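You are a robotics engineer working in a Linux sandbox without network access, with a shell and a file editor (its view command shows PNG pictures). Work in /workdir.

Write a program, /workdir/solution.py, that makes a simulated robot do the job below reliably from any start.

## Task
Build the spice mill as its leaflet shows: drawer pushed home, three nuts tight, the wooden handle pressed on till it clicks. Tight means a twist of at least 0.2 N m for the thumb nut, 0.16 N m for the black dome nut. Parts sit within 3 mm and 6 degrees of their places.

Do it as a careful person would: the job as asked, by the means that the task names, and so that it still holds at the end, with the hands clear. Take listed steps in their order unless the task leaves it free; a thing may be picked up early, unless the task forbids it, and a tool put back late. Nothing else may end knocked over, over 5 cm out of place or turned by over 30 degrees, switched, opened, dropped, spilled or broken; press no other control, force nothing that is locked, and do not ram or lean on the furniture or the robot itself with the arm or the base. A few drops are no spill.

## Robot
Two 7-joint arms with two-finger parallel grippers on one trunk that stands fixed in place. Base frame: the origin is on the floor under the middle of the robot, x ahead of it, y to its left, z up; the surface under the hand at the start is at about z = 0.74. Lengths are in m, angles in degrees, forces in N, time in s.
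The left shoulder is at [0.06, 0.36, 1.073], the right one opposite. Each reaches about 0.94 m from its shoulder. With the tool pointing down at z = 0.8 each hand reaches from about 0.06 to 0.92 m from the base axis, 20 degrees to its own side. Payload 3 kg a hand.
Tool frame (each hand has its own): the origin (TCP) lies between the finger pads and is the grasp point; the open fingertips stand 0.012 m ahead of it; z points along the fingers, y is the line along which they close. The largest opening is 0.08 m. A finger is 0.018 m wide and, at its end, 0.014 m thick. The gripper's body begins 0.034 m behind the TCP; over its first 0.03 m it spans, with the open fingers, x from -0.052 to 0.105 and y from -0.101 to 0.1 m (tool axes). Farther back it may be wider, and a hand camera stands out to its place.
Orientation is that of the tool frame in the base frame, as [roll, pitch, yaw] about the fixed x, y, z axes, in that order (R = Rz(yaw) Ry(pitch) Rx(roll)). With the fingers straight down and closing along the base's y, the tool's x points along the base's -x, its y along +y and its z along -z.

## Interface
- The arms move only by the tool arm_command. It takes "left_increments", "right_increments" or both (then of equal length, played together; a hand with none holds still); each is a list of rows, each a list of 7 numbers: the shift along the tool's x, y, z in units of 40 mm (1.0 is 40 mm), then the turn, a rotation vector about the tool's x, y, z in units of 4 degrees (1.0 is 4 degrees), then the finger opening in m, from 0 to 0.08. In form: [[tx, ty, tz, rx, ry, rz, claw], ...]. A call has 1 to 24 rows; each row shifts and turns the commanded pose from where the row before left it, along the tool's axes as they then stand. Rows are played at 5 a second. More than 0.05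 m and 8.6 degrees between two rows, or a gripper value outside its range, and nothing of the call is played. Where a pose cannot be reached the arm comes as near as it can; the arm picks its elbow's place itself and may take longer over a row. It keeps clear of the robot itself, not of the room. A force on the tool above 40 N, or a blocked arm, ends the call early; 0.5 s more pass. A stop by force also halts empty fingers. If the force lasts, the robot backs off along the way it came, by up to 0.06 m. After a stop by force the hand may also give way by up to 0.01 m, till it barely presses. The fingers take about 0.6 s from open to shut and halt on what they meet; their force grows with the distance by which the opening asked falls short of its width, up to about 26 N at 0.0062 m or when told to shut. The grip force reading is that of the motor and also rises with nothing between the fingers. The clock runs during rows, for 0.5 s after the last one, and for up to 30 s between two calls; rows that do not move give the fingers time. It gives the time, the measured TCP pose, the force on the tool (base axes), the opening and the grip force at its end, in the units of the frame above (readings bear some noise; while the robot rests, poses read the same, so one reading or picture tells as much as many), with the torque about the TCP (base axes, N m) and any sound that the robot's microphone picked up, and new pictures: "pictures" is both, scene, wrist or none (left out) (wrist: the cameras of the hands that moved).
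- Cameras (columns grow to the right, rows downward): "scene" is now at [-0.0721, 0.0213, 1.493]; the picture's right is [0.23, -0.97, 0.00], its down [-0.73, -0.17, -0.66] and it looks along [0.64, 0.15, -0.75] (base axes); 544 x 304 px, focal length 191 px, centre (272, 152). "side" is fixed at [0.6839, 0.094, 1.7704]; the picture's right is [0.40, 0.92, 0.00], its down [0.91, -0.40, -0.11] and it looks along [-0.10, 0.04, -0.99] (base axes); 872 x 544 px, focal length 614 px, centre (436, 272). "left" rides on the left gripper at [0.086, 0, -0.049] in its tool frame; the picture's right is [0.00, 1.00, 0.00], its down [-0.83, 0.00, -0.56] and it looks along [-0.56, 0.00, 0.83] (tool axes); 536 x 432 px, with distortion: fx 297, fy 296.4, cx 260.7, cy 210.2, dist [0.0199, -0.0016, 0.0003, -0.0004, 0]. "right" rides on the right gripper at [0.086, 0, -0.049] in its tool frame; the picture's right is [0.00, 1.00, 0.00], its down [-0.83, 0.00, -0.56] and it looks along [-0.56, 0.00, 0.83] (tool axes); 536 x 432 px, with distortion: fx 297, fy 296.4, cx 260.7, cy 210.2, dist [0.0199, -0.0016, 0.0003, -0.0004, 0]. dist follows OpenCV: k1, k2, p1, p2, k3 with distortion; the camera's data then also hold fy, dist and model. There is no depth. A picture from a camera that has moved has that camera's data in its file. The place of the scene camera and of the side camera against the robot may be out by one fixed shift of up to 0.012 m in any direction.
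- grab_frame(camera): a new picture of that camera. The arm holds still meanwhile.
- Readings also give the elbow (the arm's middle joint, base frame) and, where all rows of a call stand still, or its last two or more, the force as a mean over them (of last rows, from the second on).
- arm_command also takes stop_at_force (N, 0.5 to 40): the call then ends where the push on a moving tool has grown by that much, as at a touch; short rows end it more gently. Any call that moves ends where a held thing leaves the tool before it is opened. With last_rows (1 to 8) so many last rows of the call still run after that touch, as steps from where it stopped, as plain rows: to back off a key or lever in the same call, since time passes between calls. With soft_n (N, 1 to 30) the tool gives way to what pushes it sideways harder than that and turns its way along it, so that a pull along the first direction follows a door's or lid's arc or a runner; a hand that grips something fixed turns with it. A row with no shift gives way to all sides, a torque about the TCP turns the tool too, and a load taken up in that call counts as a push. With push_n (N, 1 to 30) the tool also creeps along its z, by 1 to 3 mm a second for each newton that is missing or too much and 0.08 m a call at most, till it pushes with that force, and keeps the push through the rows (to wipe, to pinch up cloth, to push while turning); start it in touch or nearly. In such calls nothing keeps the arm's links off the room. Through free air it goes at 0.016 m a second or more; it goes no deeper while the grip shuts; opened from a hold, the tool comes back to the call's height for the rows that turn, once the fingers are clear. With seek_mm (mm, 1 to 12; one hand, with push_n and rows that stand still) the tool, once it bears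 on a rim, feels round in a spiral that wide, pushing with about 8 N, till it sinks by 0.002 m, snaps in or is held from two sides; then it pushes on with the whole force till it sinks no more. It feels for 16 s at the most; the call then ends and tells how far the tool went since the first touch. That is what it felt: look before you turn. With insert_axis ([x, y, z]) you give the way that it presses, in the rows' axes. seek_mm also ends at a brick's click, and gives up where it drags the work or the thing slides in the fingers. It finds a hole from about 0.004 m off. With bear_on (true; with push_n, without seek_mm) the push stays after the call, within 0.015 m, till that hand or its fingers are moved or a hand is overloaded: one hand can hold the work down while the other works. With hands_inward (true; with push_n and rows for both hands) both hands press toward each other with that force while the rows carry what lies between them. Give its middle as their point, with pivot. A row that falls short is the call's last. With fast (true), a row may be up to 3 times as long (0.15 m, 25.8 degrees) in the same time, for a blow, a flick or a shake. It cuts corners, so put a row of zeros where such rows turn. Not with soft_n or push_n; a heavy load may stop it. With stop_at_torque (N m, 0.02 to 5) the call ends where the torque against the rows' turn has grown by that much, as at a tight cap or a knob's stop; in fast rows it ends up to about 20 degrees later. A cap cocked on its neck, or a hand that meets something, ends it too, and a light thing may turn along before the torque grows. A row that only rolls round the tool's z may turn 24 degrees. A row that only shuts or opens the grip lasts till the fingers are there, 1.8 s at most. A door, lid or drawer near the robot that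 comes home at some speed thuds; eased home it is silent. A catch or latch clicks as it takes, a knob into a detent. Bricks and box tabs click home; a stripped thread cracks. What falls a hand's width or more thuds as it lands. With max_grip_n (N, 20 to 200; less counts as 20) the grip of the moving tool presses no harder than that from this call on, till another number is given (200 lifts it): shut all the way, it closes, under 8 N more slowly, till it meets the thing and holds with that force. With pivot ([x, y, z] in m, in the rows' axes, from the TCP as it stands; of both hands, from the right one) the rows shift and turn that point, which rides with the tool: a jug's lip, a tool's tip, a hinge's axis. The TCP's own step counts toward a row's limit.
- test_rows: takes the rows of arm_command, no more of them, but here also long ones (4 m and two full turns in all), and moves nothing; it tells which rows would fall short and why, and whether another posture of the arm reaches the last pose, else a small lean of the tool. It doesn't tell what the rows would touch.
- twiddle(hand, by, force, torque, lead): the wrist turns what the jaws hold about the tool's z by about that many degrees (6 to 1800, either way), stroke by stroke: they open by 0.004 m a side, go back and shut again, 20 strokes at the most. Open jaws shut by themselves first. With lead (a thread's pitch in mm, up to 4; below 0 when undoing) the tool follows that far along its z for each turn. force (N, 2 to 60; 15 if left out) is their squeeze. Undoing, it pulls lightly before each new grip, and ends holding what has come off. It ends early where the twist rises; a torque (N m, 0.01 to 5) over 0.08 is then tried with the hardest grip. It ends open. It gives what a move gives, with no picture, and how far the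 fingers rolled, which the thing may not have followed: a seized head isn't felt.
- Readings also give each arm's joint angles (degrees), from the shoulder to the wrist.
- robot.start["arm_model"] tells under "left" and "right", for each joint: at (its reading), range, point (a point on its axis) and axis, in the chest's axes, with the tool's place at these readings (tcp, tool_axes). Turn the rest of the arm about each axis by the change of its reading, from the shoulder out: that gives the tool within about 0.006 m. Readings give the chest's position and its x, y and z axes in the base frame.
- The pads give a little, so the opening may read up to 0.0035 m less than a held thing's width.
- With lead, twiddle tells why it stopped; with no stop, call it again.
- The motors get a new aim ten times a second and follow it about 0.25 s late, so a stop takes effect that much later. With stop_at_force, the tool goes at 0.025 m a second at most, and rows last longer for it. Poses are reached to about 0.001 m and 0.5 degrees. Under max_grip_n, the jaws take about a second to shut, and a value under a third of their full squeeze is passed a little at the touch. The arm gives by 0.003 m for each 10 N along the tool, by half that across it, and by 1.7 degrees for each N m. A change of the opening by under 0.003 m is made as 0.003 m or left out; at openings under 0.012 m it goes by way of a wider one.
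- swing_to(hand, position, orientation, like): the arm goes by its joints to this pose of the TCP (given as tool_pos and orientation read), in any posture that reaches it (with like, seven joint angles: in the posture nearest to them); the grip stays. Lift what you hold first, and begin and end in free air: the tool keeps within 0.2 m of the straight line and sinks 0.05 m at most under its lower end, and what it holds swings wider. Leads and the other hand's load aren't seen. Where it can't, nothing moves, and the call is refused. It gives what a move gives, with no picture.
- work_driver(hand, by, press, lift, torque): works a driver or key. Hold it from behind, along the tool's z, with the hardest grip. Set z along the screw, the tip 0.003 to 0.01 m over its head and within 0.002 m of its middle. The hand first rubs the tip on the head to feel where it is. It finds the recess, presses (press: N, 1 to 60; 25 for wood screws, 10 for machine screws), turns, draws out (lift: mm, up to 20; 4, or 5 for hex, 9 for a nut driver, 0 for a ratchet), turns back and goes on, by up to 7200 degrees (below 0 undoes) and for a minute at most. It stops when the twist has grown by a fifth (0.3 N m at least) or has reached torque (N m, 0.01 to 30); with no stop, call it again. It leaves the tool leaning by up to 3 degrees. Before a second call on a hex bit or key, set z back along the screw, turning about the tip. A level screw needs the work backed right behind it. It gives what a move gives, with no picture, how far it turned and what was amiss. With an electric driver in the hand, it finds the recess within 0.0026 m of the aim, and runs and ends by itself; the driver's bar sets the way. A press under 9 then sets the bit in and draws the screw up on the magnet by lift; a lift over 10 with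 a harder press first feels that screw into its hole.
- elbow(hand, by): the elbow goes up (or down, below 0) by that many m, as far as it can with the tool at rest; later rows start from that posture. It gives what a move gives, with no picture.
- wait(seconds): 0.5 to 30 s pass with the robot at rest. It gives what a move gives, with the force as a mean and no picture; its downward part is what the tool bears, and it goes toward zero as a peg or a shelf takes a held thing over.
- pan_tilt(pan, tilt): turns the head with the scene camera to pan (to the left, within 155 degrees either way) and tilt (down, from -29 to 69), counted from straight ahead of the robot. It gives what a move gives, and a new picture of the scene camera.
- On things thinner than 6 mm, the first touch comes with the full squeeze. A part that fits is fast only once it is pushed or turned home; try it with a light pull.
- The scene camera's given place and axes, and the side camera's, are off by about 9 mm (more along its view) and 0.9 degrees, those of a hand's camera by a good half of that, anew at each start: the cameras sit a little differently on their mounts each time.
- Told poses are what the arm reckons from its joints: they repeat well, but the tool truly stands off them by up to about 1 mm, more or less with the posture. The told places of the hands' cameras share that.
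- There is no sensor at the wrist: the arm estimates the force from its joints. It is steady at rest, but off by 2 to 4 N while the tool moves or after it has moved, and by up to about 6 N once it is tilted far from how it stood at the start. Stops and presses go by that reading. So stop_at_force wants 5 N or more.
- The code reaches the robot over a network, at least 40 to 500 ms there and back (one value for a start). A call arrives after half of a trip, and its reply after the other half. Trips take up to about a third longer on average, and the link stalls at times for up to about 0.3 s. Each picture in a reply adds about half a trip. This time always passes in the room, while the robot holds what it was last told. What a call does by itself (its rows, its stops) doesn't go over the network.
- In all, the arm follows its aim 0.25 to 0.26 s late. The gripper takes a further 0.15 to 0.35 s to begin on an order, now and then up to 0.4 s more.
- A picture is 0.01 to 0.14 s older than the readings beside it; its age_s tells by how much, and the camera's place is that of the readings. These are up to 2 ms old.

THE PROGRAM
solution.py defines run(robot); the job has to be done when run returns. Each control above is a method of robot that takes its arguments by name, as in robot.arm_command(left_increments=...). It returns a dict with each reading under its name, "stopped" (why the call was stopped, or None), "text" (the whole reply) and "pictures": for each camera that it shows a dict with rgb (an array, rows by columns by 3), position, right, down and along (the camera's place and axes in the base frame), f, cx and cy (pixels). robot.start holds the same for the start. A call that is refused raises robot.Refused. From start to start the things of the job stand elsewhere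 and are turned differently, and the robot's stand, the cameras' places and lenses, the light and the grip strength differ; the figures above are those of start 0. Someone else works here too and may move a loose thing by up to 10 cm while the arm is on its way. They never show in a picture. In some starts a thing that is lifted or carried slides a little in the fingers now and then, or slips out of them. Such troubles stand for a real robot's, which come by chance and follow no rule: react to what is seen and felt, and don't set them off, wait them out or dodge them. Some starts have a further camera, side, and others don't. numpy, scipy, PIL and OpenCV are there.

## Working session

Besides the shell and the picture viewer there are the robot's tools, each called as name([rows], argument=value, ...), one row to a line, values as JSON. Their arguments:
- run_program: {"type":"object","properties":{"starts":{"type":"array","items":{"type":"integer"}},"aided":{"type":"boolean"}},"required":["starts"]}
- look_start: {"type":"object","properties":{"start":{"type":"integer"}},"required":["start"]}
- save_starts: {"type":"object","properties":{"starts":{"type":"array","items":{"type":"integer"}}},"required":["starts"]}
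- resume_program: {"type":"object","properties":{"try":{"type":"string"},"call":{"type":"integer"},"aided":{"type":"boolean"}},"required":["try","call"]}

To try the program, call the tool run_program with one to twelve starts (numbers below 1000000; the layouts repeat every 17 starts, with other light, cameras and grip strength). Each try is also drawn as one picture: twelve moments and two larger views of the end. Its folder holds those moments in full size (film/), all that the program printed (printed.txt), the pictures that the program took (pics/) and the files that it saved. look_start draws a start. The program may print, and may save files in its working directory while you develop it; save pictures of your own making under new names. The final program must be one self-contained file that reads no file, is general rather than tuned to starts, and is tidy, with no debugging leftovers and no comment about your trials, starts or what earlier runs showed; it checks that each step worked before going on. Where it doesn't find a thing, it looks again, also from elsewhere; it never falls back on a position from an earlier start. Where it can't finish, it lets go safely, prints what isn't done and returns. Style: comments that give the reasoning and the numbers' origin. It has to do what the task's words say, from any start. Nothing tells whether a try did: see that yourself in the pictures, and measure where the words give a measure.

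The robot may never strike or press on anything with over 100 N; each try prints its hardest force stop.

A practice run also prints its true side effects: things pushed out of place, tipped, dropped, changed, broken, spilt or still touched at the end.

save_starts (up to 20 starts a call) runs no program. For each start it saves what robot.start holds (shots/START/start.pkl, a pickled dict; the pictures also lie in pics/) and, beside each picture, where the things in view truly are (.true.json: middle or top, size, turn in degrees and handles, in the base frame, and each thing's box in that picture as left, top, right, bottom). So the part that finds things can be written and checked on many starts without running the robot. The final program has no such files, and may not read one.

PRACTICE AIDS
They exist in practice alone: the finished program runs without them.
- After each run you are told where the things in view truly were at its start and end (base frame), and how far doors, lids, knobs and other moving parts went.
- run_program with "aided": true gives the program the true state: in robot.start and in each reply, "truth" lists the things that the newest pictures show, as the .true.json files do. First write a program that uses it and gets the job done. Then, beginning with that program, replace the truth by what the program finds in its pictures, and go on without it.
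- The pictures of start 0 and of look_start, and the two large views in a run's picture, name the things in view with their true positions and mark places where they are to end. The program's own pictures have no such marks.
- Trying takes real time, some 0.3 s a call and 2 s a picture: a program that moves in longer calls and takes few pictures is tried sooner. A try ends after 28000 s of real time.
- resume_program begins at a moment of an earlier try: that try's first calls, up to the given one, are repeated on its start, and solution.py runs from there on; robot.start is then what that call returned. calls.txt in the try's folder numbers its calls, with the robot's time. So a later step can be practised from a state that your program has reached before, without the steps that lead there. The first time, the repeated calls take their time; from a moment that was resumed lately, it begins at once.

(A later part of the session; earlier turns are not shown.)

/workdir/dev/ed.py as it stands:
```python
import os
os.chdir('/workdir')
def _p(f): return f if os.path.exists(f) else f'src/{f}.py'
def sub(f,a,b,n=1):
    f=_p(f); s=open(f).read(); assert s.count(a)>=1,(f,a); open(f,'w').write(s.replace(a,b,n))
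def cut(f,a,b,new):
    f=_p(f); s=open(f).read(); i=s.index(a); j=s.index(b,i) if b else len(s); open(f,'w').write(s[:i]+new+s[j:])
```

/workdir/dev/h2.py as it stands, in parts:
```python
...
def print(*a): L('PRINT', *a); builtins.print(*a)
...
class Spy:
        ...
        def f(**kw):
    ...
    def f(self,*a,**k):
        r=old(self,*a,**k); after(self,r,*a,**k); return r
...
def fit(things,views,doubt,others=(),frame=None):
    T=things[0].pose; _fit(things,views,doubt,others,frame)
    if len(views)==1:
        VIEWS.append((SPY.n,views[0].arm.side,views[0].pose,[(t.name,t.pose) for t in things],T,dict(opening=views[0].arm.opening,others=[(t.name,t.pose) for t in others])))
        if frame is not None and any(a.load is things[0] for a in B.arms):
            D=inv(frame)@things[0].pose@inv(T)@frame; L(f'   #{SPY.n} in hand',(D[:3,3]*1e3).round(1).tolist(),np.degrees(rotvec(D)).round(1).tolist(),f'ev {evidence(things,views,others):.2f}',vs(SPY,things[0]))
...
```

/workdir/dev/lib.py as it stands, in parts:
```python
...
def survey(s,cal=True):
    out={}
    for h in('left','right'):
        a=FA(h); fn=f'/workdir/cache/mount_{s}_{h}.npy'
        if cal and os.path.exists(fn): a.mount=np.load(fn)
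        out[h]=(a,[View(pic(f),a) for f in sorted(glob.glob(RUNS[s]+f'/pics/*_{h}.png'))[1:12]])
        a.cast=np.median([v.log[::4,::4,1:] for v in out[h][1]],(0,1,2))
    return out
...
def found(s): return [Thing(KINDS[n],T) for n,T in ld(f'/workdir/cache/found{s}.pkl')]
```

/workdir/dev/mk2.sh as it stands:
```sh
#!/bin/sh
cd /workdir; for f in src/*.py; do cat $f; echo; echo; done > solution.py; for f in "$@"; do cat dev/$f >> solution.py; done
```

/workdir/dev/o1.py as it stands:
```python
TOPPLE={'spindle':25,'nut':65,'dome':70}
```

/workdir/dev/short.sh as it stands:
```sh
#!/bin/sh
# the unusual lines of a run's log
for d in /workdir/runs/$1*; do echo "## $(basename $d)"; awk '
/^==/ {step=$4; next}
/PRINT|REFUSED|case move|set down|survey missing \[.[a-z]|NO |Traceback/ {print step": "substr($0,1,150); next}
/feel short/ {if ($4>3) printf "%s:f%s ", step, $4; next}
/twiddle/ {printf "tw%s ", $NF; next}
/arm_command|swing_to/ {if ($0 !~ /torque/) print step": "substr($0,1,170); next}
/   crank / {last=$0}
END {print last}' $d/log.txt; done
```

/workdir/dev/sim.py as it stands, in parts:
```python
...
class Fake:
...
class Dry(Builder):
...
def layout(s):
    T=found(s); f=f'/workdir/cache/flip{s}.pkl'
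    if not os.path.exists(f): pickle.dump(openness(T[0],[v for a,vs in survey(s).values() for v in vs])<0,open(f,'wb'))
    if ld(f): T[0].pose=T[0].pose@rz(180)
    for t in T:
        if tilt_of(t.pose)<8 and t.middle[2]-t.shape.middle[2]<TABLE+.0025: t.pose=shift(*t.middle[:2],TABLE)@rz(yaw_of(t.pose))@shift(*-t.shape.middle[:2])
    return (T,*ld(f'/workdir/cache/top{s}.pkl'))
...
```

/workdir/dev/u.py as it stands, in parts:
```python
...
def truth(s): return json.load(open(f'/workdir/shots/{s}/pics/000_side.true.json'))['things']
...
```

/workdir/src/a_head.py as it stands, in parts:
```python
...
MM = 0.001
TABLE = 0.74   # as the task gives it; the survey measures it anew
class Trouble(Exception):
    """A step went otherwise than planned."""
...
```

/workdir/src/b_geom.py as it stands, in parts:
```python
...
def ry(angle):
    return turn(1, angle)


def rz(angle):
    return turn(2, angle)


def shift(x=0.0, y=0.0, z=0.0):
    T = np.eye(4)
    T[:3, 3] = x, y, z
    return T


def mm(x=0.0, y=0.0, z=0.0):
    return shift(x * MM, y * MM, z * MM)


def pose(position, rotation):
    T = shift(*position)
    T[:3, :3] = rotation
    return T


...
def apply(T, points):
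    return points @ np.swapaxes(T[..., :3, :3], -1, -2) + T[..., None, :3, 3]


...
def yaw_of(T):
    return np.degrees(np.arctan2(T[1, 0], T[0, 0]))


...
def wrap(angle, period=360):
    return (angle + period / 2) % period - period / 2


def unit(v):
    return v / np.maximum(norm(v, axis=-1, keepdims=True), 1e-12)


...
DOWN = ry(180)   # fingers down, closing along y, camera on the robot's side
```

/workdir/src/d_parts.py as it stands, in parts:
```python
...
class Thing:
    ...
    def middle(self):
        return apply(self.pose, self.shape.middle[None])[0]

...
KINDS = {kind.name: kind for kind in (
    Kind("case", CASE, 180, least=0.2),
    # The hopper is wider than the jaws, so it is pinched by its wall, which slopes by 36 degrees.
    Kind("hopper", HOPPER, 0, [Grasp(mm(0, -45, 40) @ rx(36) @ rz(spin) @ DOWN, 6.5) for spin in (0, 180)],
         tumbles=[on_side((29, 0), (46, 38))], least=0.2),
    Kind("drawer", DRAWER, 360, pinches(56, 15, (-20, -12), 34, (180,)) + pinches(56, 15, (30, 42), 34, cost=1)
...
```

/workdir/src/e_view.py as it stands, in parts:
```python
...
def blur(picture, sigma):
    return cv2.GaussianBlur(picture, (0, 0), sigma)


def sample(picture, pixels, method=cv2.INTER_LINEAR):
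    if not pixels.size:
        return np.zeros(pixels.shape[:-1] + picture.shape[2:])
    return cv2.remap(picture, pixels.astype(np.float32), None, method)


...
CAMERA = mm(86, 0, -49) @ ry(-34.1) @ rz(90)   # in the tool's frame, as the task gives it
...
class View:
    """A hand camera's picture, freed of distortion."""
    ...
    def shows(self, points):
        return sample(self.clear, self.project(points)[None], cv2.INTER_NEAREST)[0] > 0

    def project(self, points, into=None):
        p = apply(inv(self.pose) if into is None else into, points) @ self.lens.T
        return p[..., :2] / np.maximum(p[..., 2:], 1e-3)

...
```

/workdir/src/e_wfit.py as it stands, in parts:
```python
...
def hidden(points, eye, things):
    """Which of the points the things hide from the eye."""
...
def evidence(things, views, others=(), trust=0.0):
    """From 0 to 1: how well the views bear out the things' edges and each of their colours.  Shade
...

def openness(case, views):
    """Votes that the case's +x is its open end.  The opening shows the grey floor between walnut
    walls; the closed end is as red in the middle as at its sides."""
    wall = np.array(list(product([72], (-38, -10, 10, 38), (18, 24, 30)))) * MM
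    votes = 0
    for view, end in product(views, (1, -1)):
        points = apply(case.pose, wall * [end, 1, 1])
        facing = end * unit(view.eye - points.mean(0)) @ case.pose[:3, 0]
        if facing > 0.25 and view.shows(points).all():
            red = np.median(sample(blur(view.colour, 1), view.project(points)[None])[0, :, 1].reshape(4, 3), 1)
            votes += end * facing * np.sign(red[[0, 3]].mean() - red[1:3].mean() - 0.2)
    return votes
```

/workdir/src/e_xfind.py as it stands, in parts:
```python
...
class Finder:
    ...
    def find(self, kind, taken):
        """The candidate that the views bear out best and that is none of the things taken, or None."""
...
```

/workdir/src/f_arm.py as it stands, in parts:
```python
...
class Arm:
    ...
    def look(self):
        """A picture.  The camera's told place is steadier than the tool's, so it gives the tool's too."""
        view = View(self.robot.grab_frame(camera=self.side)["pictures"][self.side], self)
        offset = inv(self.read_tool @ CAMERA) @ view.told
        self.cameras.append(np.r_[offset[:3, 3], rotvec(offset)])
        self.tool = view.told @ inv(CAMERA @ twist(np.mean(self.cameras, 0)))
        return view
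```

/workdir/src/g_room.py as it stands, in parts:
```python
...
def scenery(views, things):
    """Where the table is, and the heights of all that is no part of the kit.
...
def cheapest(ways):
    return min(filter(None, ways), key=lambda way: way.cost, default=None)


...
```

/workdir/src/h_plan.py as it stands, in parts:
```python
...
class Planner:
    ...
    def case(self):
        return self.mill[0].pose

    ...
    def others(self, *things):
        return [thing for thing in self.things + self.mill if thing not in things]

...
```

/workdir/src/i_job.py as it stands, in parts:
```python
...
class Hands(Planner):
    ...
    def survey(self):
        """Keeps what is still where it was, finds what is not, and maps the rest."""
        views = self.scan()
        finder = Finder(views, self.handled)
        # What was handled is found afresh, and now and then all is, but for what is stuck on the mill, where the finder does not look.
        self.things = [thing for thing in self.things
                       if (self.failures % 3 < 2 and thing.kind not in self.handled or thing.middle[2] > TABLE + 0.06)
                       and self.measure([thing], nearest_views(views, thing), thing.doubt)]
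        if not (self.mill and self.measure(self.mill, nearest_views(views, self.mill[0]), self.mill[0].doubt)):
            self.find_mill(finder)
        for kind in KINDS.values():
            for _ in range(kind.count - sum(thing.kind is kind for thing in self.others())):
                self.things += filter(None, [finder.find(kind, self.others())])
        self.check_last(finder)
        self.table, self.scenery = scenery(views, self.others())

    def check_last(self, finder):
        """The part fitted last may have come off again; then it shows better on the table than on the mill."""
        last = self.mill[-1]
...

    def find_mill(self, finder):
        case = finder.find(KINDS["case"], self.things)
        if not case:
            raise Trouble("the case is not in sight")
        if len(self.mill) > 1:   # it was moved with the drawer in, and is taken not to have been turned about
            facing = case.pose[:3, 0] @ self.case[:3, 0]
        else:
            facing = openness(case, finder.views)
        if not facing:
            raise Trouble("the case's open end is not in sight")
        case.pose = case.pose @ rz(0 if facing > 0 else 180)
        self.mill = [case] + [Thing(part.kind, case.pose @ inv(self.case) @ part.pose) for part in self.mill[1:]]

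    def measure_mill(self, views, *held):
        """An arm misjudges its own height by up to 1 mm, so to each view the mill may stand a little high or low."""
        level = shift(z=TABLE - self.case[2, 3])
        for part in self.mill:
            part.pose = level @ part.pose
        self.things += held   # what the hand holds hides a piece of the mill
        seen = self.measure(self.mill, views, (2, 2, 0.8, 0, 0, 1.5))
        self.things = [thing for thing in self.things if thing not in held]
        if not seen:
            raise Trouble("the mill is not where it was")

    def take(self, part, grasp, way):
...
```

```bash
cd /workdir/dev && cat > op1.py <<'EOF'
exec(open('lib.py').read())
ims=[]
for s in range(17):
    T=found(s); case=T[0]; V=[v for a,vs in survey(s).values() for v in vs]
    tr=[t for t in truth(s) if t['name']=='mill case'][0]
    if abs(wrap(yaw_of(case.pose)-tr['yaw']))>90: case.pose=case.pose@rz(180)
    wall = np.array(list(product([72], (-38, -10, 10, 38), (18, 24, 30)))) * MM
    o=[]
    for end in (1,-1):
        r=[]
        for view in V:
            points = apply(case.pose, wall * [end, 1, 1]); facing = end * unit(view.eye - points.mean(0)) @ case.pose[:3, 0]
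            if facing>.1 and view.shows(points).all():
                red = np.median(sample(blur(view.colour, 1), view.project(points)[None])[0, :, 1].reshape(4, 3), 1)
                r.append(f'{facing:.2f}:{red[[0, 3]].mean() - red[1:3].mean():.2f}')
        o.append(' '.join(r))
    print(s,np.round(case.pose[:2,3],2),round(tr['yaw']),'votes %.2f'%openness(case,V),'| open',o[0],'| closed',o[1])
EOF
python op1.py
```

```text
0 [0.58 0.08] -80 votes 1.74 | open 0.34:0.40 0.30:0.30 0.24:0.24 0.26:0.28 | closed 0.43:-0.05 0.40:-0.04
1 [0.51 0.05] -165 votes 0.00 | open 0.17:0.06 | closed 0.11:0.06 0.14:0.01
2 [0.48 0.23] -69 votes 2.34 | open 0.18:0.03 0.65:0.41 0.62:0.42 0.55:0.43 0.53:0.42 | closed 0.14:0.02
3 [0.55 0.15] -87 votes 2.39 | open 0.48:0.46 0.48:0.45 0.45:0.45 0.47:0.46 | closed 0.26:-0.10 0.25:-0.00
4 [0.48 0.02] -120 votes 0.77 | open 0.64:0.44 0.14:0.03 0.25:0.12 | closed 0.24:-0.04 0.37:-0.09 0.11:-0.03
5 [ 0.51 -0.02] 1 votes 0.00 | open 0.14:-0.02 0.11:0.04 | closed 
6 [0.55 0.09] 6 votes 0.27 | open  | closed 0.27:0.00 0.15:-0.01 0.12:0.01 0.20:0.02
7 [0.73 0.12] -13 votes 2.11 | open  | closed 0.57:-0.00 0.35:-0.01 0.29:0.00 0.55:-0.00 0.13:0.02 0.36:0.00
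8 [0.6  0.12] -85 votes 2.25 | open 0.43:0.44 0.41:0.40 0.37:0.45 0.39:0.42 | closed 0.32:0.03 0.33:-0.00
9 [0.62 0.1 ] -115 votes 1.93 | open 0.30:0.32 0.38:0.40 0.46:0.45 0.53:0.45 | closed 0.12:0.01 0.26:-0.05
10 [0.58 0.18] -96 votes 2.19 | open 0.53:0.40 0.54:0.41 0.54:0.43 0.58:0.42 | closed 0.11:-0.01 0.15:-0.01
11 [0.55 0.23] 20 votes 0.62 | open  | closed 0.26:-0.01 0.25:-0.00 0.11:0.01 0.37:0.01
12 [0.49 0.13] 59 votes 1.16 | open 0.17:-0.02 0.34:0.24 | closed 0.24:-0.01 0.37:0.01 0.45:-0.00
13 [0.43 0.03] 89 votes 1.64 | open 0.52:0.62 0.54:0.56 | closed 0.59:-0.00 0.17:-0.00 0.19:-0.01 0.23:-0.01
14 [0.63 0.18] 0 votes 0.96 | open  | closed 0.31:-0.01 0.37:-0.02 0.21:0.02 0.29:0.01
15 [0.46 0.09] -95 votes 2.07 | open 0.28:0.33 0.32:0.33 0.35:0.35 0.40:0.39 | closed 0.34:0.04 0.38:0.05
16 [0.63 0.22] 96 votes 1.70 | open 0.10:-0.05 | closed 0.10:-0.02 0.60:-0.00 0.57:0.00 0.52:-0.00
```

View /workdir/runs/037_start5/film.png

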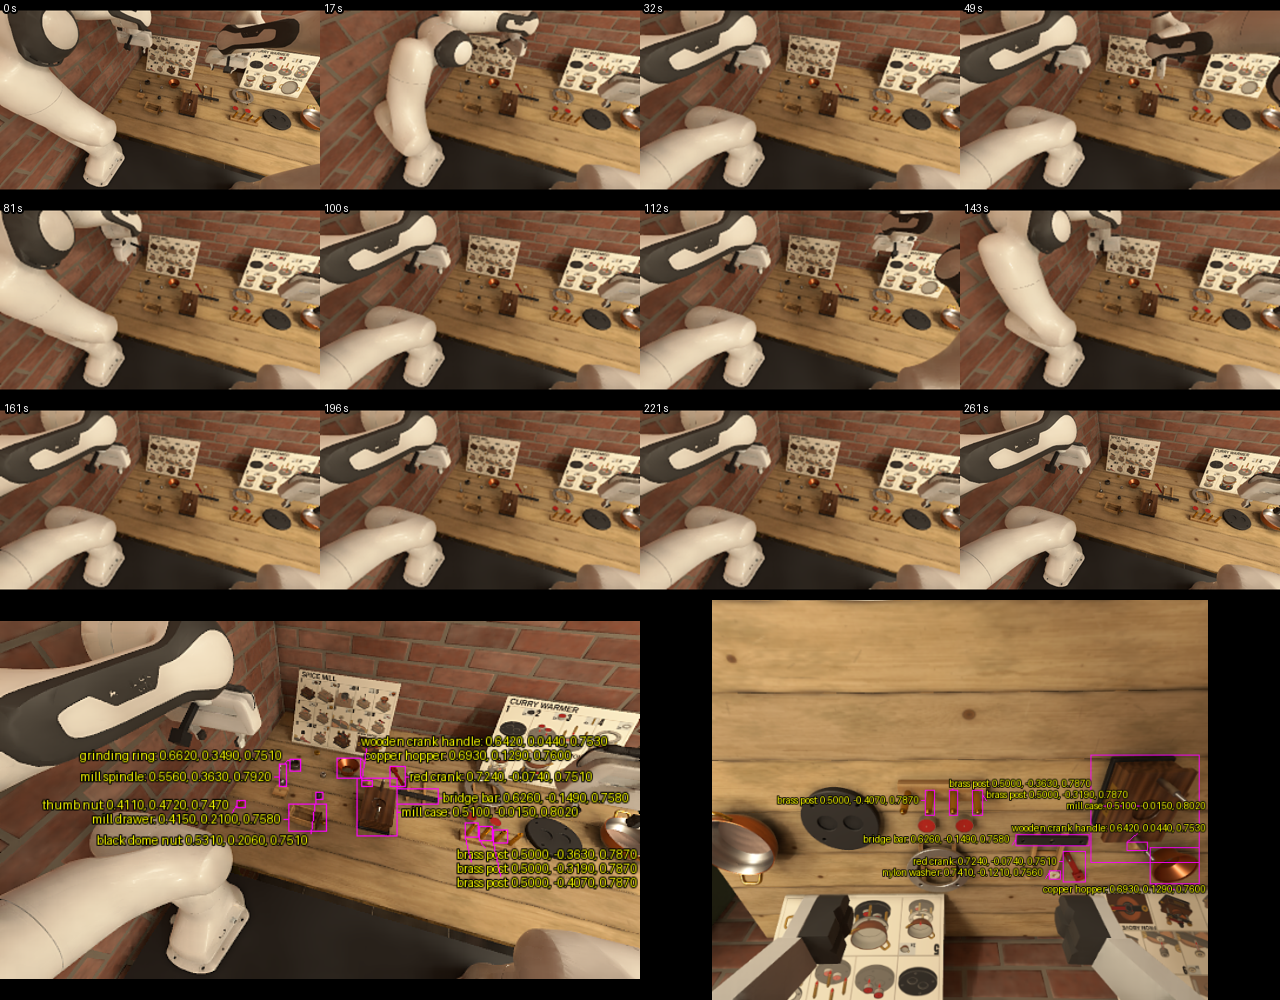

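```bash
cd /workdir/dev && cat > e1.py <<'EOF'
exec(open('/workdir/dev/ed.py').read())
cut('e_wfit','def openness',None,'''END_WALL = np.array(list(product([72], (-38, -10, 10, 38), (18, 24, 30)))) * MM


def openness(end, views, others):
    """Votes that the case is open at the end to which this pose's x points.  The opening shows
    the grey floor between walnut walls; the closed end is as red in the middle as at its sides."""
    points, votes = apply(end, END_WALL), 0
    for view in views:
        facing = unit(view.eye - points.mean(0)) @ end[:3, 0]
        if facing > 0.33 and view.shows(points).all() and not hidden(points, view.eye, others).any():
            red = np.median(sample(blur(view.colour, 1), view.project(points)[None])[0, :, 1].reshape(4, 3), 1)
            votes += facing * np.sign(red[[0, 3]].mean() - red[1:3].mean() - 0.18)
    return votes
''')
cut('i_job','    def find_mill','    def measure_mill','''    def find_mill(self, finder):
        case = finder.find(KINDS["case"], self.things)
        if not case:
            raise Trouble("the case is not in sight")
        if self.mill and case.pose[:3, 0] @ self.case[:3, 0] < 0:   # it is taken not to have been turned about
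            case.pose = case.pose @ rz(180)
        self.mill = [case] + [Thing(part.kind, case.pose @ inv(self.case) @ part.pose) for part in self.mill[1:]]

    def find_opening(self, views):
        """Turns the case's +x to its open end.  Where the views show neither end well, a hand goes to look at one."""
        ends, relief = self.case @ rz([0, 180]), self.relief()
        for lean in 48, 40, 55, 33:
            votes = np.array([openness(end, views, self.things) for end in ends])
            if np.ptp(votes) > 1:
                self.mill[0].pose = ends[votes.argmax()]
                return
            cameras = [(end, end @ mm(72, 0, 24) @ rz(aside) @ ry(lean) @ mm(z=260) @ DOWN) for end in ends for aside in (-25, 0, 25)]
            way = cheapest(relief.way(arm, [camera @ rz(spin) @ inv(CAMERA)], 0.08)
                           for end, camera in cameras if not hidden(apply(end, END_WALL), camera[:3, 3], self.things).any()
                           for spin in (0, 90, 180, 270) for arm in self.arms)
            views = [*views, self.go(way).look()] if way else views
        raise Trouble("the case's open end is not in sight")

''')
sub('i_job','''        self.table, self.scenery = scenery(views, self.others())
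''','''        self.table, self.scenery = scenery(views, self.others())
        if len(self.mill) == 1:
            self.find_opening(views)
''')
sub('dev/sim.py',"pickle.dump(openness(T[0],[v for a,vs in survey(s).values() for v in vs])<0,open(f,'wb'))","pass")
sub('dev/sim.py',"    if ld(f): T[0].pose=T[0].pose@rz(180)","    if abs(wrap(yaw_of(T[0].pose)-[t for t in truth(s) if t['name']=='mill case'][0]['yaw']))>90: T[0].pose=T[0].pose@rz(180)")
EOF
python e1.py; cat > op1.py <<'EOF'
exec(open('sim.py').read().split("if __name__")[0])
for s in range(17):
    T,table,scen=layout(s); V=[v for a,vs in survey(s).values() for v in vs]
    F=Fake(s); B=Dry(F); B.mill,B.things,B.table,B.scenery=T[:1],T[1:],table,scen
    v=[round(openness(e,V,B.things),2) for e in B.case@rz([0,180])]; out=[]
    def go(way):
        c=inv(B.case)@way.hover@CAMERA; out.append(f'{way.arm.side[0]}{way.cost:.1f} {(c[:3,3]*1e3).round()}'); Hands.go(B,way); return way.arm
    B.go=go; o=openness; openness=lambda *a:0
    try: B.find_opening(V)
    except Trouble as e: out.append(str(e)[:20])
    openness=o; print(s,v,out if np.ptp(v)<1.5 else len(out),F.log)
EOF
python op1.py
```

```text
0 [np.float64(0.34), np.float64(-0.84)] ['r0.2 [247. -82. 198.]', 'r0.1 [239.   0. 223.]', 'r0.1 [265.  90. 173.]', 'r0.1 [200.  60. 242.]', "the case's open end "] []
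1 [0, 0] ['l0.4 [-247.  -82.  198.]', 'l0.1 [-223.  -71.  223.]', 'l0.1 [-265.  -90.  173.]', 'l0.1 [-214.    0.  242.]', "the case's open end "] []
2 [np.float64(2.34), 0] 5 []
3 [np.float64(1.88), 0] 5 []
4 [np.float64(0.64), np.float64(-0.37)] ['l0.2 [-247.  -82.  198.]', 'l0.1 [-223.  -71.  223.]', 'l0.1 [-265.  -90.  173.]', 'l0.1 [-214.    0.  242.]', "the case's open end "] []
5 [0, 0] ['l0.4 [247.  82. 198.]', 'l0.1 [223.  71. 223.]', 'l0.1 [265.  90. 173.]', 'l0.1 [200.  60. 242.]', "the case's open end "] []
6 [0, 0] ['r0.3 [-247.  -82.  198.]', 'r0.2 [-223.  -71.  223.]', 'r0.5 [-265.  -90.  173.]', 'l0.2 [-200.   60.  242.]', "the case's open end "] []
7 [0, np.float64(-1.82)] 5 []
8 [np.float64(1.6), 0] 5 []
9 [np.float64(1.37), 0] ['r0.2 [247. -82. 198.]', 'r0.1 [239.   0. 223.]', 'r0.2 [265. -90. 173.]', 'r0.2 [200. -60. 242.]', "the case's open end "] []
10 [np.float64(2.19), 0] 5 []
11 [0, np.float64(-0.37)] ['r0.3 [-247.  -82.  198.]', 'r0.3 [-223.  -71.  223.]', 'r0.3 [-265.  -90.  173.]', 'l0.2 [-214.    0.  242.]', "the case's open end "] []
12 [np.float64(0.34), np.float64(-0.82)] ['l0.2 [247.  82. 198.]', 'l0.0 [239.  -0. 223.]', 'l0.1 [265.  90. 173.]', 'l0.0 [214.  -0. 242.]', "the case's open end "] []
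13 [np.float64(1.06), np.float64(-0.59)] 5 []
14 [0, np.float64(-0.37)] ['r0.3 [-247.  -82.  198.]', 'l0.2 [-223.   71.  223.]', 'r0.6 [-265.  -90.  173.]', 'l0.2 [-200.   60.  242.]', "the case's open end "] []
15 [np.float64(0.76), np.float64(-0.71)] ['l0.1 [-265.    0.  198.]', 'l0.0 [-223.   71.  223.]', 'l0.0 [-265.   90.  173.]', 'l0.0 [-200.   60.  242.]', "the case's open end "] []
16 [0, np.float64(-1.7)] 5 []
```

```bash
cd /workdir/dev && ./mk2.sh h2.py o1.py && python -c "import ast;ast.parse(open('../solution.py').read())"
```

```text
(no output)
```

run_program(starts=[1,5], aided=true)

```text
start 1: the program ran to its end; ended at 496 s after 270 calls; force stops 0; side effects: none; picture: runs/038_start1/film.png
truly, at the start (base frame, m): mill case middle [0.512, 0.049, 0.802], turned -165.0 degrees; mill drawer middle [0.701, 0.131, 0.758], turned -12.0 degrees; grinding ring middle [0.57, 0.183, 0.751], turned 152.0 degrees; mill spindle middle [0.566, 0.425, 0.792], turned 45.0 degrees; copper hopper middle [0.663, 0.462, 0.76], turned -14.0 degrees; bridge bar middle [0.597, -0.13, 0.758], turned -85.0 degrees; nylon washer middle [0.709, -0.09, 0.756], turned -85.0 degrees; steel collar middle [0.345, 0.35, 0.748], turned -6.0 degrees; red crank middle [0.492, -0.097, 0.751], turned 114.0 degrees; thumb nut middle [0.616, 0.342, 0.747], turned 131.0 degrees; thumb nut middle [0.809, 0.394, 0.747], turned -124.0 degrees; black dome nut middle [0.598, 0.262, 0.751], turned 100.0 degrees; wooden crank handle middle [0.776, 0.009, 0.753], turned -95.0 degrees; spindle holder middle [0.505, 0.35, 0.749], turned -90.0 degrees; brass post middle [0.5, -0.319, 0.787], turned -90.0 degrees; mill parts rest middle [0.652, -0.125,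 0.747], turned -85.0 degrees
truly, at the end (base frame, m): mill case middle [0.479, 0.044, 0.802], turned 30.0 degrees; mill drawer middle [0.505, 0.06, 0.77], turned 30.0 degrees; grinding ring middle [0.48, 0.044, 0.807], turned 122.0 degrees; mill spindle middle [0.576, 0.43, 0.789], turned 43.0 degrees; copper hopper middle [0.663, 0.462, 0.76], turned -14.0 degrees; bridge bar middle [0.597, -0.13, 0.758], turned -85.0 degrees; nylon washer middle [0.709, -0.09, 0.756], turned -85.0 degrees; steel collar middle [0.345, 0.35, 0.748], turned -6.0 degrees; red crank middle [0.492, -0.097, 0.751], turned 114.0 degrees; thumb nut middle [0.616, 0.342, 0.747], turned 131.0 degrees; thumb nut middle [0.809, 0.394, 0.747], turned -124.0 degrees; black dome nut middle [0.598, 0.262, 0.751], turned 100.0 degrees; wooden crank handle middle [0.776, 0.009, 0.753], turned -95.0 degrees; brass post middle [0.5, -0.363, 0.787], turned -90.0 degrees; brass post middle [0.5, -0.319, 0.787], turned -90.0 degrees; brass post middle [0.5, -0.407, 0.787], turned -90.0 degrees
Attempt 1 at the spindle failed: test drop.
Attempt 2 at the spindle failed: no hand can get at the spindle.
Attempt 3 at the spindle failed: no hand can get at the spindle.
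Attempt 4 at the spindle failed: no hand can get at the spindle.
Not done: spindle, hopper, bar, nut, nut, washer, collar, crank, dome, handle 270 calls, t=496, cpu 174

start 5: the program ran to its end; ended at 1599 s after 774 calls; force stops 0; side effects: none; picture: runs/038_start5/film.png
truly, at the start (base frame, m): mill case middle [0.51, -0.015, 0.802], turned 1.0 degrees; mill drawer middle [0.415, 0.21, 0.758], turned -95.0 degrees; grinding ring middle [0.662, 0.349, 0.751], turned -114.0 degrees; mill spindle middle [0.556, 0.363, 0.792], turned -174.0 degrees; copper hopper middle [0.693, 0.129, 0.76], turned -175.0 degrees; bridge bar middle [0.626, -0.149, 0.758], turned -91.0 degrees; nylon washer middle [0.741, -0.121, 0.756], turned -91.0 degrees; steel collar middle [0.642, 0.22, 0.748], turned -61.0 degrees; red crank middle [0.724, -0.074, 0.751], turned -149.0 degrees; thumb nut middle [0.411, 0.472, 0.747], turned -54.0 degrees; thumb nut middle [0.764, 0.282, 0.747], turned 68.0 degrees; black dome nut middle [0.531, 0.206, 0.751], turned 154.0 degrees; wooden crank handle middle [0.642, 0.044, 0.753], turned 69.0 degrees; mill parts rest middle [0.681, -0.15, 0.747], turned -91.0 degrees; brass post middle [0.5, -0.319, 0.787], turned -90.0 degrees; spindle holder middle [0.505, 0.35, 0.749], turned -90.0 degrees
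truly, at the end (base frame, m): mill case middle [0.463, -0.043, 0.802], turned -60.0 degrees; mill drawer middle [0.479, -0.07, 0.77], turned -60.0 degrees; grinding ring middle [0.463, -0.044, 0.807], turned -155.0 degrees; mill spindle middle [0.463, -0.043, 0.843], turned 59.0 degrees; copper hopper middle [0.464, -0.044, 0.824], turned 110.0 degrees; bridge bar middle [0.463, -0.044, 0.849], turned -59.0 degrees; nylon washer middle [0.463, -0.044, 0.855], turned -60.0 degrees; steel collar middle [0.463, -0.044, 0.865], turned -88.0 degrees; red crank middle [0.497, -0.063, 0.881], turned -31.0 degrees; thumb nut middle [0.431, 0.011, 0.86], turned 140.0 degrees; thumb nut middle [0.495, -0.098, 0.86], turned 46.0 degrees; black dome nut middle [0.586, 0.172, 0.753], turned -89.0 degrees; wooden crank handle middle [0.642, 0.044, 0.753], turned 69.0 degrees; brass post middle [0.5, -0.363, 0.787], turned -90.0 degrees; brass post middle [0.5, -0.319, 0.787], turned -90.0 degrees; brass post middle [0.5, -0.407, 0.787], turned -90.0 degrees
Attempt 1 at the spindle failed: test drop.
Attempt 1 at the nut failed: test drop.
Attempt 1 at the nut failed: the fingers closed to 0.0 mm, which is not the nut's width.
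Attempt 1 at the crank failed: the crank does not go on.
Attempt 1 at the dome failed: test drop.
Attempt 2 at the dome failed: the fingers closed to 21.6 mm, which is not the dome's width.
Attempt 3 at the dome failed: the fingers closed to 21.4 mm, which is not the dome's width.
Attempt 4 at the dome failed: the fingers closed to 21.6 mm, which is not the dome's width.
Not done: dome, handle 773 calls, t=1599, cpu 272
```

```bash
cd /workdir && dev/short.sh 038 | cut -c1-400; grep -n "spindle" runs/038_start1/log.txt | cut -c1-170 | tail -20
```

```text
## 038_start1
drawer:   case move (array([0.48 , 0.045]), 30, 'right')
drawer:   case moved [0.481 0.045] 30.2
drawer:   case move None
drawer:   #80 set down
drawer:f4.3 spindle: PRINT Attempt 1 at the spindle failed: test drop.
spindle: PRINT Attempt 2 at the spindle failed: no hand can get at the spindle.
spindle: PRINT Attempt 3 at the spindle failed: no hand can get at the spindle.
spindle: PRINT Attempt 4 at the spindle failed: no hand can get at the spindle.
spindle: PRINT Not done: spindle, hopper, bar, nut, nut, washer, collar, crank, dome, handle 270 calls, t=496, cpu 174

## 038_start5
drawer:   case move (array([ 0.465, -0.045]), -60, 'right')
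drawer:   case moved [ 0.465 -0.045] -60.1
drawer:   case move None
drawer:f60.3 drawer:f4.5 spindle: PRINT Attempt 1 at the spindle failed: test drop.
spindle:f4.2 nut: PRINT Attempt 1 at the nut failed: test drop.
nut:f3.1 tw1000.0 tw900.0 tw286.0 nut: PRINT Attempt 1 at the nut failed: the fingers closed to 0.0 mm, which is not the nut's width.
nut: REFUSED swing_to it found no way there; nothing moved
tw1080.0 tw930.0 tw135.0 crank:f8.7 crank:f9.0 crank:f9.9 crank:f9.9 crank:f9.9 crank:f10.0 crank:f9.7 crank:f9.9 crank:f9.6 crank:f10.0 crank:f10.1 crank:f10.1 crank:f9.2 crank:f9.6 crank:f8.8 crank:f9.5 crank:f9.8 crank:f9.9 crank:f9.6 crank:f9.8 crank:f8.2 crank:f9.4 crank:f9.6 crank:f9.7 crank:f9.9 crank:f12.9 crank:f9.7 crank:f9.8 crank:f10.0 crank:f5.4 crank:f7.5 crank: PRINT Attempt 1 at th
crank:   #572 survey missing ['crank'] [ 0.464 -0.043] -60
crank:   #578 set down
dome: PRINT Attempt 1 at the dome failed: test drop.
dome: PRINT Attempt 2 at the dome failed: the fingers closed to 21.6 mm, which is not the dome's width.
dome: PRINT Attempt 3 at the dome failed: the fingers closed to 21.4 mm, which is not the dome's width.
dome: PRINT Attempt 4 at the dome failed: the fingers closed to 21.6 mm, which is not the dome's width.
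dome: PRINT Not done: dome, handle 773 calls, t=1599, cpu 272
   crank 28.9 d-s 95 s-c 0 c-m 29
37:== #120 t=277 spindle
38:   #123 measure spindlex1 1v edge 0.47 col 0.54 ok err [-0.8, -0.7, -0.3] tilt 0/0
39:  #127 took spindle left lean 0 width 8.0 cost 0.0
40:PRINT Attempt 1 at the spindle failed: test drop.
43:== #177 t=346 spindle
44:PRINT Attempt 2 at the spindle failed: no hand can get at the spindle.
47:== #223 t=408 spindle
48:PRINT Attempt 3 at the spindle failed: no hand can get at the spindle.
51:== #269 t=481 spindle
52:PRINT Attempt 4 at the spindle failed: no hand can get at the spindle.
53:PRINT Not done: spindle, hopper, bar, nut, nut, washer, collar, crank, dome, handle 270 calls, t=496, cpu 174
```

```bash
cd /workdir && awk '/== .* spindle/,/== .* hopper/' runs/038_start5/log.txt | cut -c1-170; echo ...; awk '/== .* nut/,/== .* washer/' runs/038_start5/log.txt | grep -v twiddle | cut -c1-170;  echo ...; awk '/== .* crank/,0' runs/038_start5/log.txt | grep -v "feel short" | cut -c1-170
```

```text
== #107 t=234 spindle
   #110 measure spindlex1 1v edge 0.37 col 0.73 ok err [0.2, 0.1, -0.3] tilt 0/0
  #114 took spindle left lean 0 width 8.0 cost 0.0
PRINT Attempt 1 at the spindle failed: test drop.
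   #164 measure casex3 5v edge 0.62 col 0.54 ok err [-0.3, 0.9, -1.1] yaw 0.0 tilt 0/0
  #164 survey missing [] [ 0.464 -0.043] -60
== #164 t=303 spindle
   #168 measure spindlex1 1v edge 0.54 col 0.72 ok err [1.1, 1.0, 0.7] tilt 98/97
  #172 took spindle left lean 21 width 7.2 cost 0.8
   #176 measure casex3 1v edge 0.76 col 0.43 ok err [0.6, 0.2, -1.8] yaw 0.1 tilt 0/0
   #176 in hand [0.3, 0.0, 0.0] [-0.0, 0.2, -0.0] ev 0.37 err [0.6, 0.4, 0.2] tilt 0/1
    #178 feel short 4.2
   #181 measure casex4 1v edge 0.62 col 0.32 ok err [-0.2, 0.1, -1.4] yaw 0.0 tilt 0/0
   #181 measure spindlex1 1v edge 0.45 col 0.50 ok err [0.0, 0.2, -0.6] tilt 0/0
   inspect spindle [-0.1, -0.0, 1.0]
== #181 t=351 hopper
...
== #215 t=417 nut
   #219 measure nutx1 1v edge 0.76 col 0.83 ok err [-0.6, -0.2, 0.5] tilt 0/0
  #223 took nut left lean 15 width 25.8 cost 0.3
PRINT Attempt 1 at the nut failed: test drop.
   #273 measure casex6 5v edge 0.61 col 0.61 ok err [-0.2, 0.9, -0.8] yaw 0.1 tilt 0/0
  #273 survey missing [] [ 0.464 -0.043] -60
== #273 t=496 nut
   #277 measure nutx1 1v edge 0.73 col 0.85 ok err [-0.4, -0.7, 0.5] tilt 0/0
  #281 took nut left lean 0 width 26.0 cost 0.3
   #284 measure casex6 1v edge 0.51 col 0.55 ok err [-0.3, 0.7, -1.1] yaw 0.3 tilt 0/0
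   #284 in hand [-0.1, 0.0, -0.5] [-0.0, 0.9, 0.0] ev 0.58 err [0.2, 0.3, -0.6] tilt 1/1
    #286 feel short 3.1
   #289 measure casex7 1v edge 0.62 col 0.61 ok err [-0.6, 0.4, -1.6] yaw 0.2 tilt 0/0
   #289 measure nutx1 1v edge 0.65 col 0.78 ok err [-0.7, -0.4, -0.8] tilt 0/0
   inspect nut [-0.6, 0.0, 6.3]
   #293 measure casex7 1v edge 0.54 col 0.66 ok err [0.3, 1.4, -1.6] yaw 0.2 tilt 0/0
   #293 measure nutx1 1v edge 0.66 col 0.82 ok err [0.1, 0.6, -0.7] tilt 0/0
   inspect nut [-0.6, -0.0, 6.4]
   #301 measure casex7 1v edge 0.61 col 0.67 ok err [-0.1, 0.9, -1.3] yaw -0.2 tilt 0/0
   #301 measure nutx1 1v edge 0.69 col 0.77 ok err [0.2, 0.9, 0.2] tilt 0/0
   inspect nut [-0.8, -0.2, 1.0]
== #301 t=712 nut
   #305 measure nutx1 1v edge 0.75 col 0.73 ok err [0.1, -0.9, 0.5] tilt 0/0
PRINT Attempt 1 at the nut failed: the fingers closed to 0.0 mm, which is not the nut's width.
   #358 measure casex7 5v edge 0.61 col 0.60 ok err [-0.3, 0.5, -1.3] yaw -0.0 tilt 0/0
  #358 survey missing [] [ 0.464 -0.043] -60
== #358 t=786 nut
   #363 measure nutx1 1v edge 0.73 col 0.70 ok err [-0.3, -1.0, 0.5] tilt 0/0
  #367 took nut left lean 15 width 26.0 cost 2.4
REFUSED swing_to it found no way there; nothing moved
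   #371 measure casex7 1v edge 0.59 col 0.51 ok err [-0.3, -0.3, -0.5] yaw -0.0 tilt 0/0
   #371 in hand [1.2, 0.0, -0.5] [-0.0, 0.4, 0.0] ev 0.46 err [-1.0, 1.4, -0.3] tilt 1/0
    #373 feel short 2.9
   #376 measure casex8 1v edge 0.60 col 0.56 ok err [0.4, -0.2, -0.2] yaw 0.1 tilt 0/0
   #376 measure nutx1 1v edge 0.67 col 0.86 ok err [-0.4, 0.2, 0.7] tilt 0/0
   inspect nut [0.1, 0.2, 6.3]
   #378 measure casex8 1v edge 0.63 col 0.67 ok err [0.3, -0.5, -0.4] yaw 0.0 tilt 0/0
   #378 measure nutx1 1v edge 0.68 col 0.87 ok err [-0.2, 0.2, 0.7] tilt 0/0
   inspect nut [-0.1, 0.5, 6.7]
   #386 measure casex8 1v edge 0.70 col 0.66 ok err [-0.1, -0.7, -0.2] yaw 0.3 tilt 0/0
   #386 measure nutx1 1v edge 0.67 col 0.83 ok err [0.1, -0.4, -0.6] tilt 0/0
   inspect nut [0.2, 0.5, -0.8]
== #386 t=991 washer
...
== #418 t=1056 crank
   #422 measure crankx1 1v edge 0.72 col 0.90 ok err [0.8, 0.9, 0.0] yaw 0.1 tilt 0/0
  #426 took crank right lean 15 width 23.4 cost 0.4
   #430 measure casex10 1v edge 0.69 col 0.66 ok err [-0.1, 1.3, -0.5] yaw 0.5 tilt 0/0
   #430 in hand [1.1, 0.2, 0.9] [-0.1, -3.9, 0.0] ev 0.64 err [-0.1, 1.0, -1.1] yaw 0.2 tilt 4/4
PRINT Attempt 1 at the crank failed: the crank does not go on.
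   #572 measure casex10 5v edge 0.46 col 0.46 ok err [0.6, -0.3, -0.5] yaw 0.2 tilt 0/0
  #572 survey missing ['crank'] [ 0.464 -0.043] -60
   #578 measure crankx1 1v edge 0.77 col 0.84 ok err [0.5, 0.1, 0.0] yaw 0.2 tilt 0/0
  #578 set down
== #578 t=1290 crank
   #583 measure crankx1 1v edge 0.74 col 0.52 ok err [0.5, 0.0, 0.0] yaw 0.1 tilt 0/0
  #587 took crank left lean 0 width 23.6 cost 1.2
   #591 measure casex10 1v edge 0.61 col 0.57 ok err [0.2, -0.8, -1.0] yaw 0.4 tilt 0/0
   #591 in hand [-0.2, -0.0, -0.1] [-0.0, -1.6, 0.2] ev 0.63 err [0.1, -0.4, 1.0] yaw 0.0 tilt 2/1
   #596 measure casex11 1v edge 0.66 col 0.57 ok err [0.4, -1.1, -1.1] yaw 0.3 tilt 0/0
   #596 measure crankx1 1v edge 0.72 col 0.71 ok err [1.1, -1.4, -3.3] yaw 0.3 tilt 6/7
   inspect crank [-0.4, 0.1, -1.1]
   #597 measure casex11 1v edge 0.68 col 0.59 ok err [0.4, -1.1, -1.2] yaw 0.3 tilt 0/0
   #597 measure crankx1 1v edge 0.73 col 0.71 ok err [1.0, -1.4, -3.4] yaw 0.3 tilt 6/7
   crank 28.9 d-s 95 s-c 0 c-m 29
== #597 t=1327 dome
   #600 measure domex1 1v edge 0.85 col 0.83 ok err [-0.0, 0.0, 0.0] tilt 0/0
  #604 took dome left lean 0 width 25.2 cost 0.1
PRINT Attempt 1 at the dome failed: test drop.
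   #654 measure casex11 5v edge 0.57 col 0.56 ok err [0.0, 0.5, -1.2] yaw 0.3 tilt 0/0
  #654 survey missing [] [ 0.463 -0.042] -60
== #654 t=1398 dome
   #657 measure domex1 1v edge 0.57 col 0.69 ok err [1.4, -1.2, -0.3] tilt 90/90
PRINT Attempt 2 at the dome failed: the fingers closed to 21.6 mm, which is not the dome's width.
   #709 measure casex11 5v edge 0.58 col 0.56 ok err [0.2, 0.3, -1.2] yaw 0.4 tilt 0/0
  #709 survey missing [] [ 0.463 -0.043] -60
== #709 t=1481 dome
   #712 measure domex1 1v edge 0.50 col 0.73 ok err [3.8, -6.7, -0.3] tilt 90/90
PRINT Attempt 3 at the dome failed: the fingers closed to 21.4 mm, which is not the dome's width.
   #764 measure casex11 5v edge 0.59 col 0.56 ok err [0.2, 0.4, -1.2] yaw 0.3 tilt 0/0
  #764 survey missing [] [ 0.463 -0.043] -60
== #764 t=1567 dome
   #767 measure domex1 1v edge 0.57 col 0.74 ok err [1.8, -0.3, -0.3] tilt 90/90
PRINT Attempt 4 at the dome failed: the fingers closed to 21.6 mm, which is not the dome's width.
PRINT Not done: dome, handle 773 calls, t=1599, cpu 272
```

```bash
cd /workdir/dev && cat > sv.py <<'EOF'
# survey views of a run:  views_of(run, which survey)
def views_of(run,n0,n1):
    d=glob.glob(f'/workdir/runs/{run}*')[0]; st=ld(d+'/state0.pkl'); arms={}
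    for h,x in zip(('left','right'),st['arms']): a=FA(h); a.mount,a.cast=x[:2]; arms[h]=a
    fs=[f for f in sorted(glob.glob(d+'/pics/*.png')) if f.endswith(('left.png','right.png'))]
    return [View(pic(f),arms[f.split('_')[-1][:-4]]) for f in fs if n0<=int(os.path.basename(f).split('_')[0])<=n1]
def crop(v,p,r=.06,size=260):
    c=v.project(np.array([p]))[0]; S=size/2/(r*v.lens[0,0]/norm(v.eye-p))
    M=np.array([[S,0,size/2-S*c[0]],[0,S,size/2-S*c[1]]]); return np.clip(cv2.warpAffine(v.rgb,M,(size,size),flags=cv2.INTER_CUBIC)*1.3,0,255).astype(np.uint8)
EOF
ls ../runs/038_start1/pics | grep png | tr '\n' ' ' | cut -c1-1500; echo; ls ../runs/038_start5/pics | grep png | tail -30 | tr '\n' ' '; sed -n 1,3p ../runs/038_start1/calls.txt | cut -c1-200
```

```text
000_left.png 000_right.png 000_scene.png 000_side.png 003_left.png 006_left.png 008_left.png 010_left.png 013_left.png 015_left.png 017_left.png 020_left.png 022_left.png 024_left.png 027_left.png 031_right.png 033_right.png 036_right.png 038_right.png 040_right.png 043_right.png 045_right.png 047_right.png 050_right.png 052_right.png 054_right.png 058_left.png 061_left.png 067_right.png 080_right.png 085_left.png 098_left.png 101_left.png 110_left.png 117_left.png 121_left.png 127_left.png 130_left.png 139_left.png 144_left.png 148_left.png 159_left.png 161_left.png 163_left.png 165_left.png 167_left.png 169_left.png 171_left.png 173_left.png 176_left.png 178_left.png 180_left.png 184_right.png 186_right.png 188_right.png 190_right.png 193_right.png 195_right.png 197_right.png 199_right.png 201_right.png 203_right.png 205_right.png 209_left.png 211_left.png 213_left.png 215_left.png 217_left.png 219_left.png 221_left.png 223_left.png 225_left.png 227_left.png 230_left.png 233_right.png 235_right.png 237_right.png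 239_right.png 241_right.png 243_right.png 245_right.png 247_right.png 250_right.png 252_right.png 254_right.png 258_left.png 260_left.png 262_left.png 264_left.png 266_left.png 268_left.png 270_left.png 272_left.png 274_left.png 276_left.png 278_left.png 282_right.png 284_right.png 286_right.png 288_right.png 290_right.png 292_right.png 294_right.png 296_right.png 298_right.png 300_right.png 302_right.png 

750_right.png 752_right.png 754_right.png 756_right.png 758_right.png 760_right.png 763_right.png 771_left.png 773_left.png 775_left.png 777_left.png 779_left.png 781_left.png 783_left.png 785_left.png 788_left.png 790_left.png 792_left.png 796_right.png 798_right.png 800_right.png 802_right.png 804_right.png 806_right.png 808_right.png 810_right.png 812_right.png 814_right.png 816_right.png 819_right.png 1 2.6 s swing_to
2 3.9 s swing_to
3 4.0 s grab_frame
```

```bash
cd /workdir/dev && cat > s1.py <<'EOF'
exec(open('lib.py').read()); exec(open('sv.py').read())
V=views_of('038_start1',159,205); p=np.array([.576,.43,.785])
V=sorted([v for v in V if v.shows(p[None])[0]],key=lambda v:norm(v.eye-p))[:5]
cv2.imwrite('../pics/w1.png',np.hstack([crop(v,p,.075,250) for v in V])[...,::-1])
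for tilt in (10,15,20,25,30,34.6,40):
    best=(0,)
    for h in range(0,360,20):
        t=Thing(KINDS['spindle'],rz(h)@ry(tilt)@mm(-4)); t.pose=shift(*(p-t.middle)[:2],TABLE)@t.pose
        fit([t],V,(3,3,0,0,0,8)); e=evidence([t],V)
        if e>best[0]: best=(round(e,2),h,t.middle.round(4))
    print(tilt,best)
EOF
python s1.py; grep -n "1v\|5v" ../runs/038_start1/log.txt | tail -4
```

```text
10 (np.float64(0.07), 260, array([0.5754, 0.4275, 0.7917]))
15 (np.float64(0.11), 240, array([0.5764, 0.4259, 0.791 ]))
20 (np.float64(0.2), 220, array([0.5731, 0.4259, 0.79  ]))
25 (np.float64(0.25), 240, array([0.5758, 0.4296, 0.7886]))
30 (np.float64(0.23), 220, array([0.5814, 0.4305, 0.7868]))
34.6 (np.float64(0.12), 220, array([0.5698, 0.4311, 0.7849]))
40 (np.float64(0.05), 320, array([0.5786, 0.4298, 0.7822]))
38:   #123 measure spindlex1 1v edge 0.47 col 0.54 ok err [-0.8, -0.7, -0.3] tilt 0/0
41:   #177 measure casex3 5v edge 0.51 col 0.65 ok err [0.3, 0.1, -1.5] yaw 0.0 tilt 0/0
45:   #223 measure casex3 5v edge 0.53 col 0.65 ok err [0.5, 0.5, -1.5] yaw 0.3 tilt 0/0
49:   #269 measure casex3 5v edge 0.54 col 0.63 ok err [0.3, 0.1, -1.5] yaw 0.2 tilt 0/0
```

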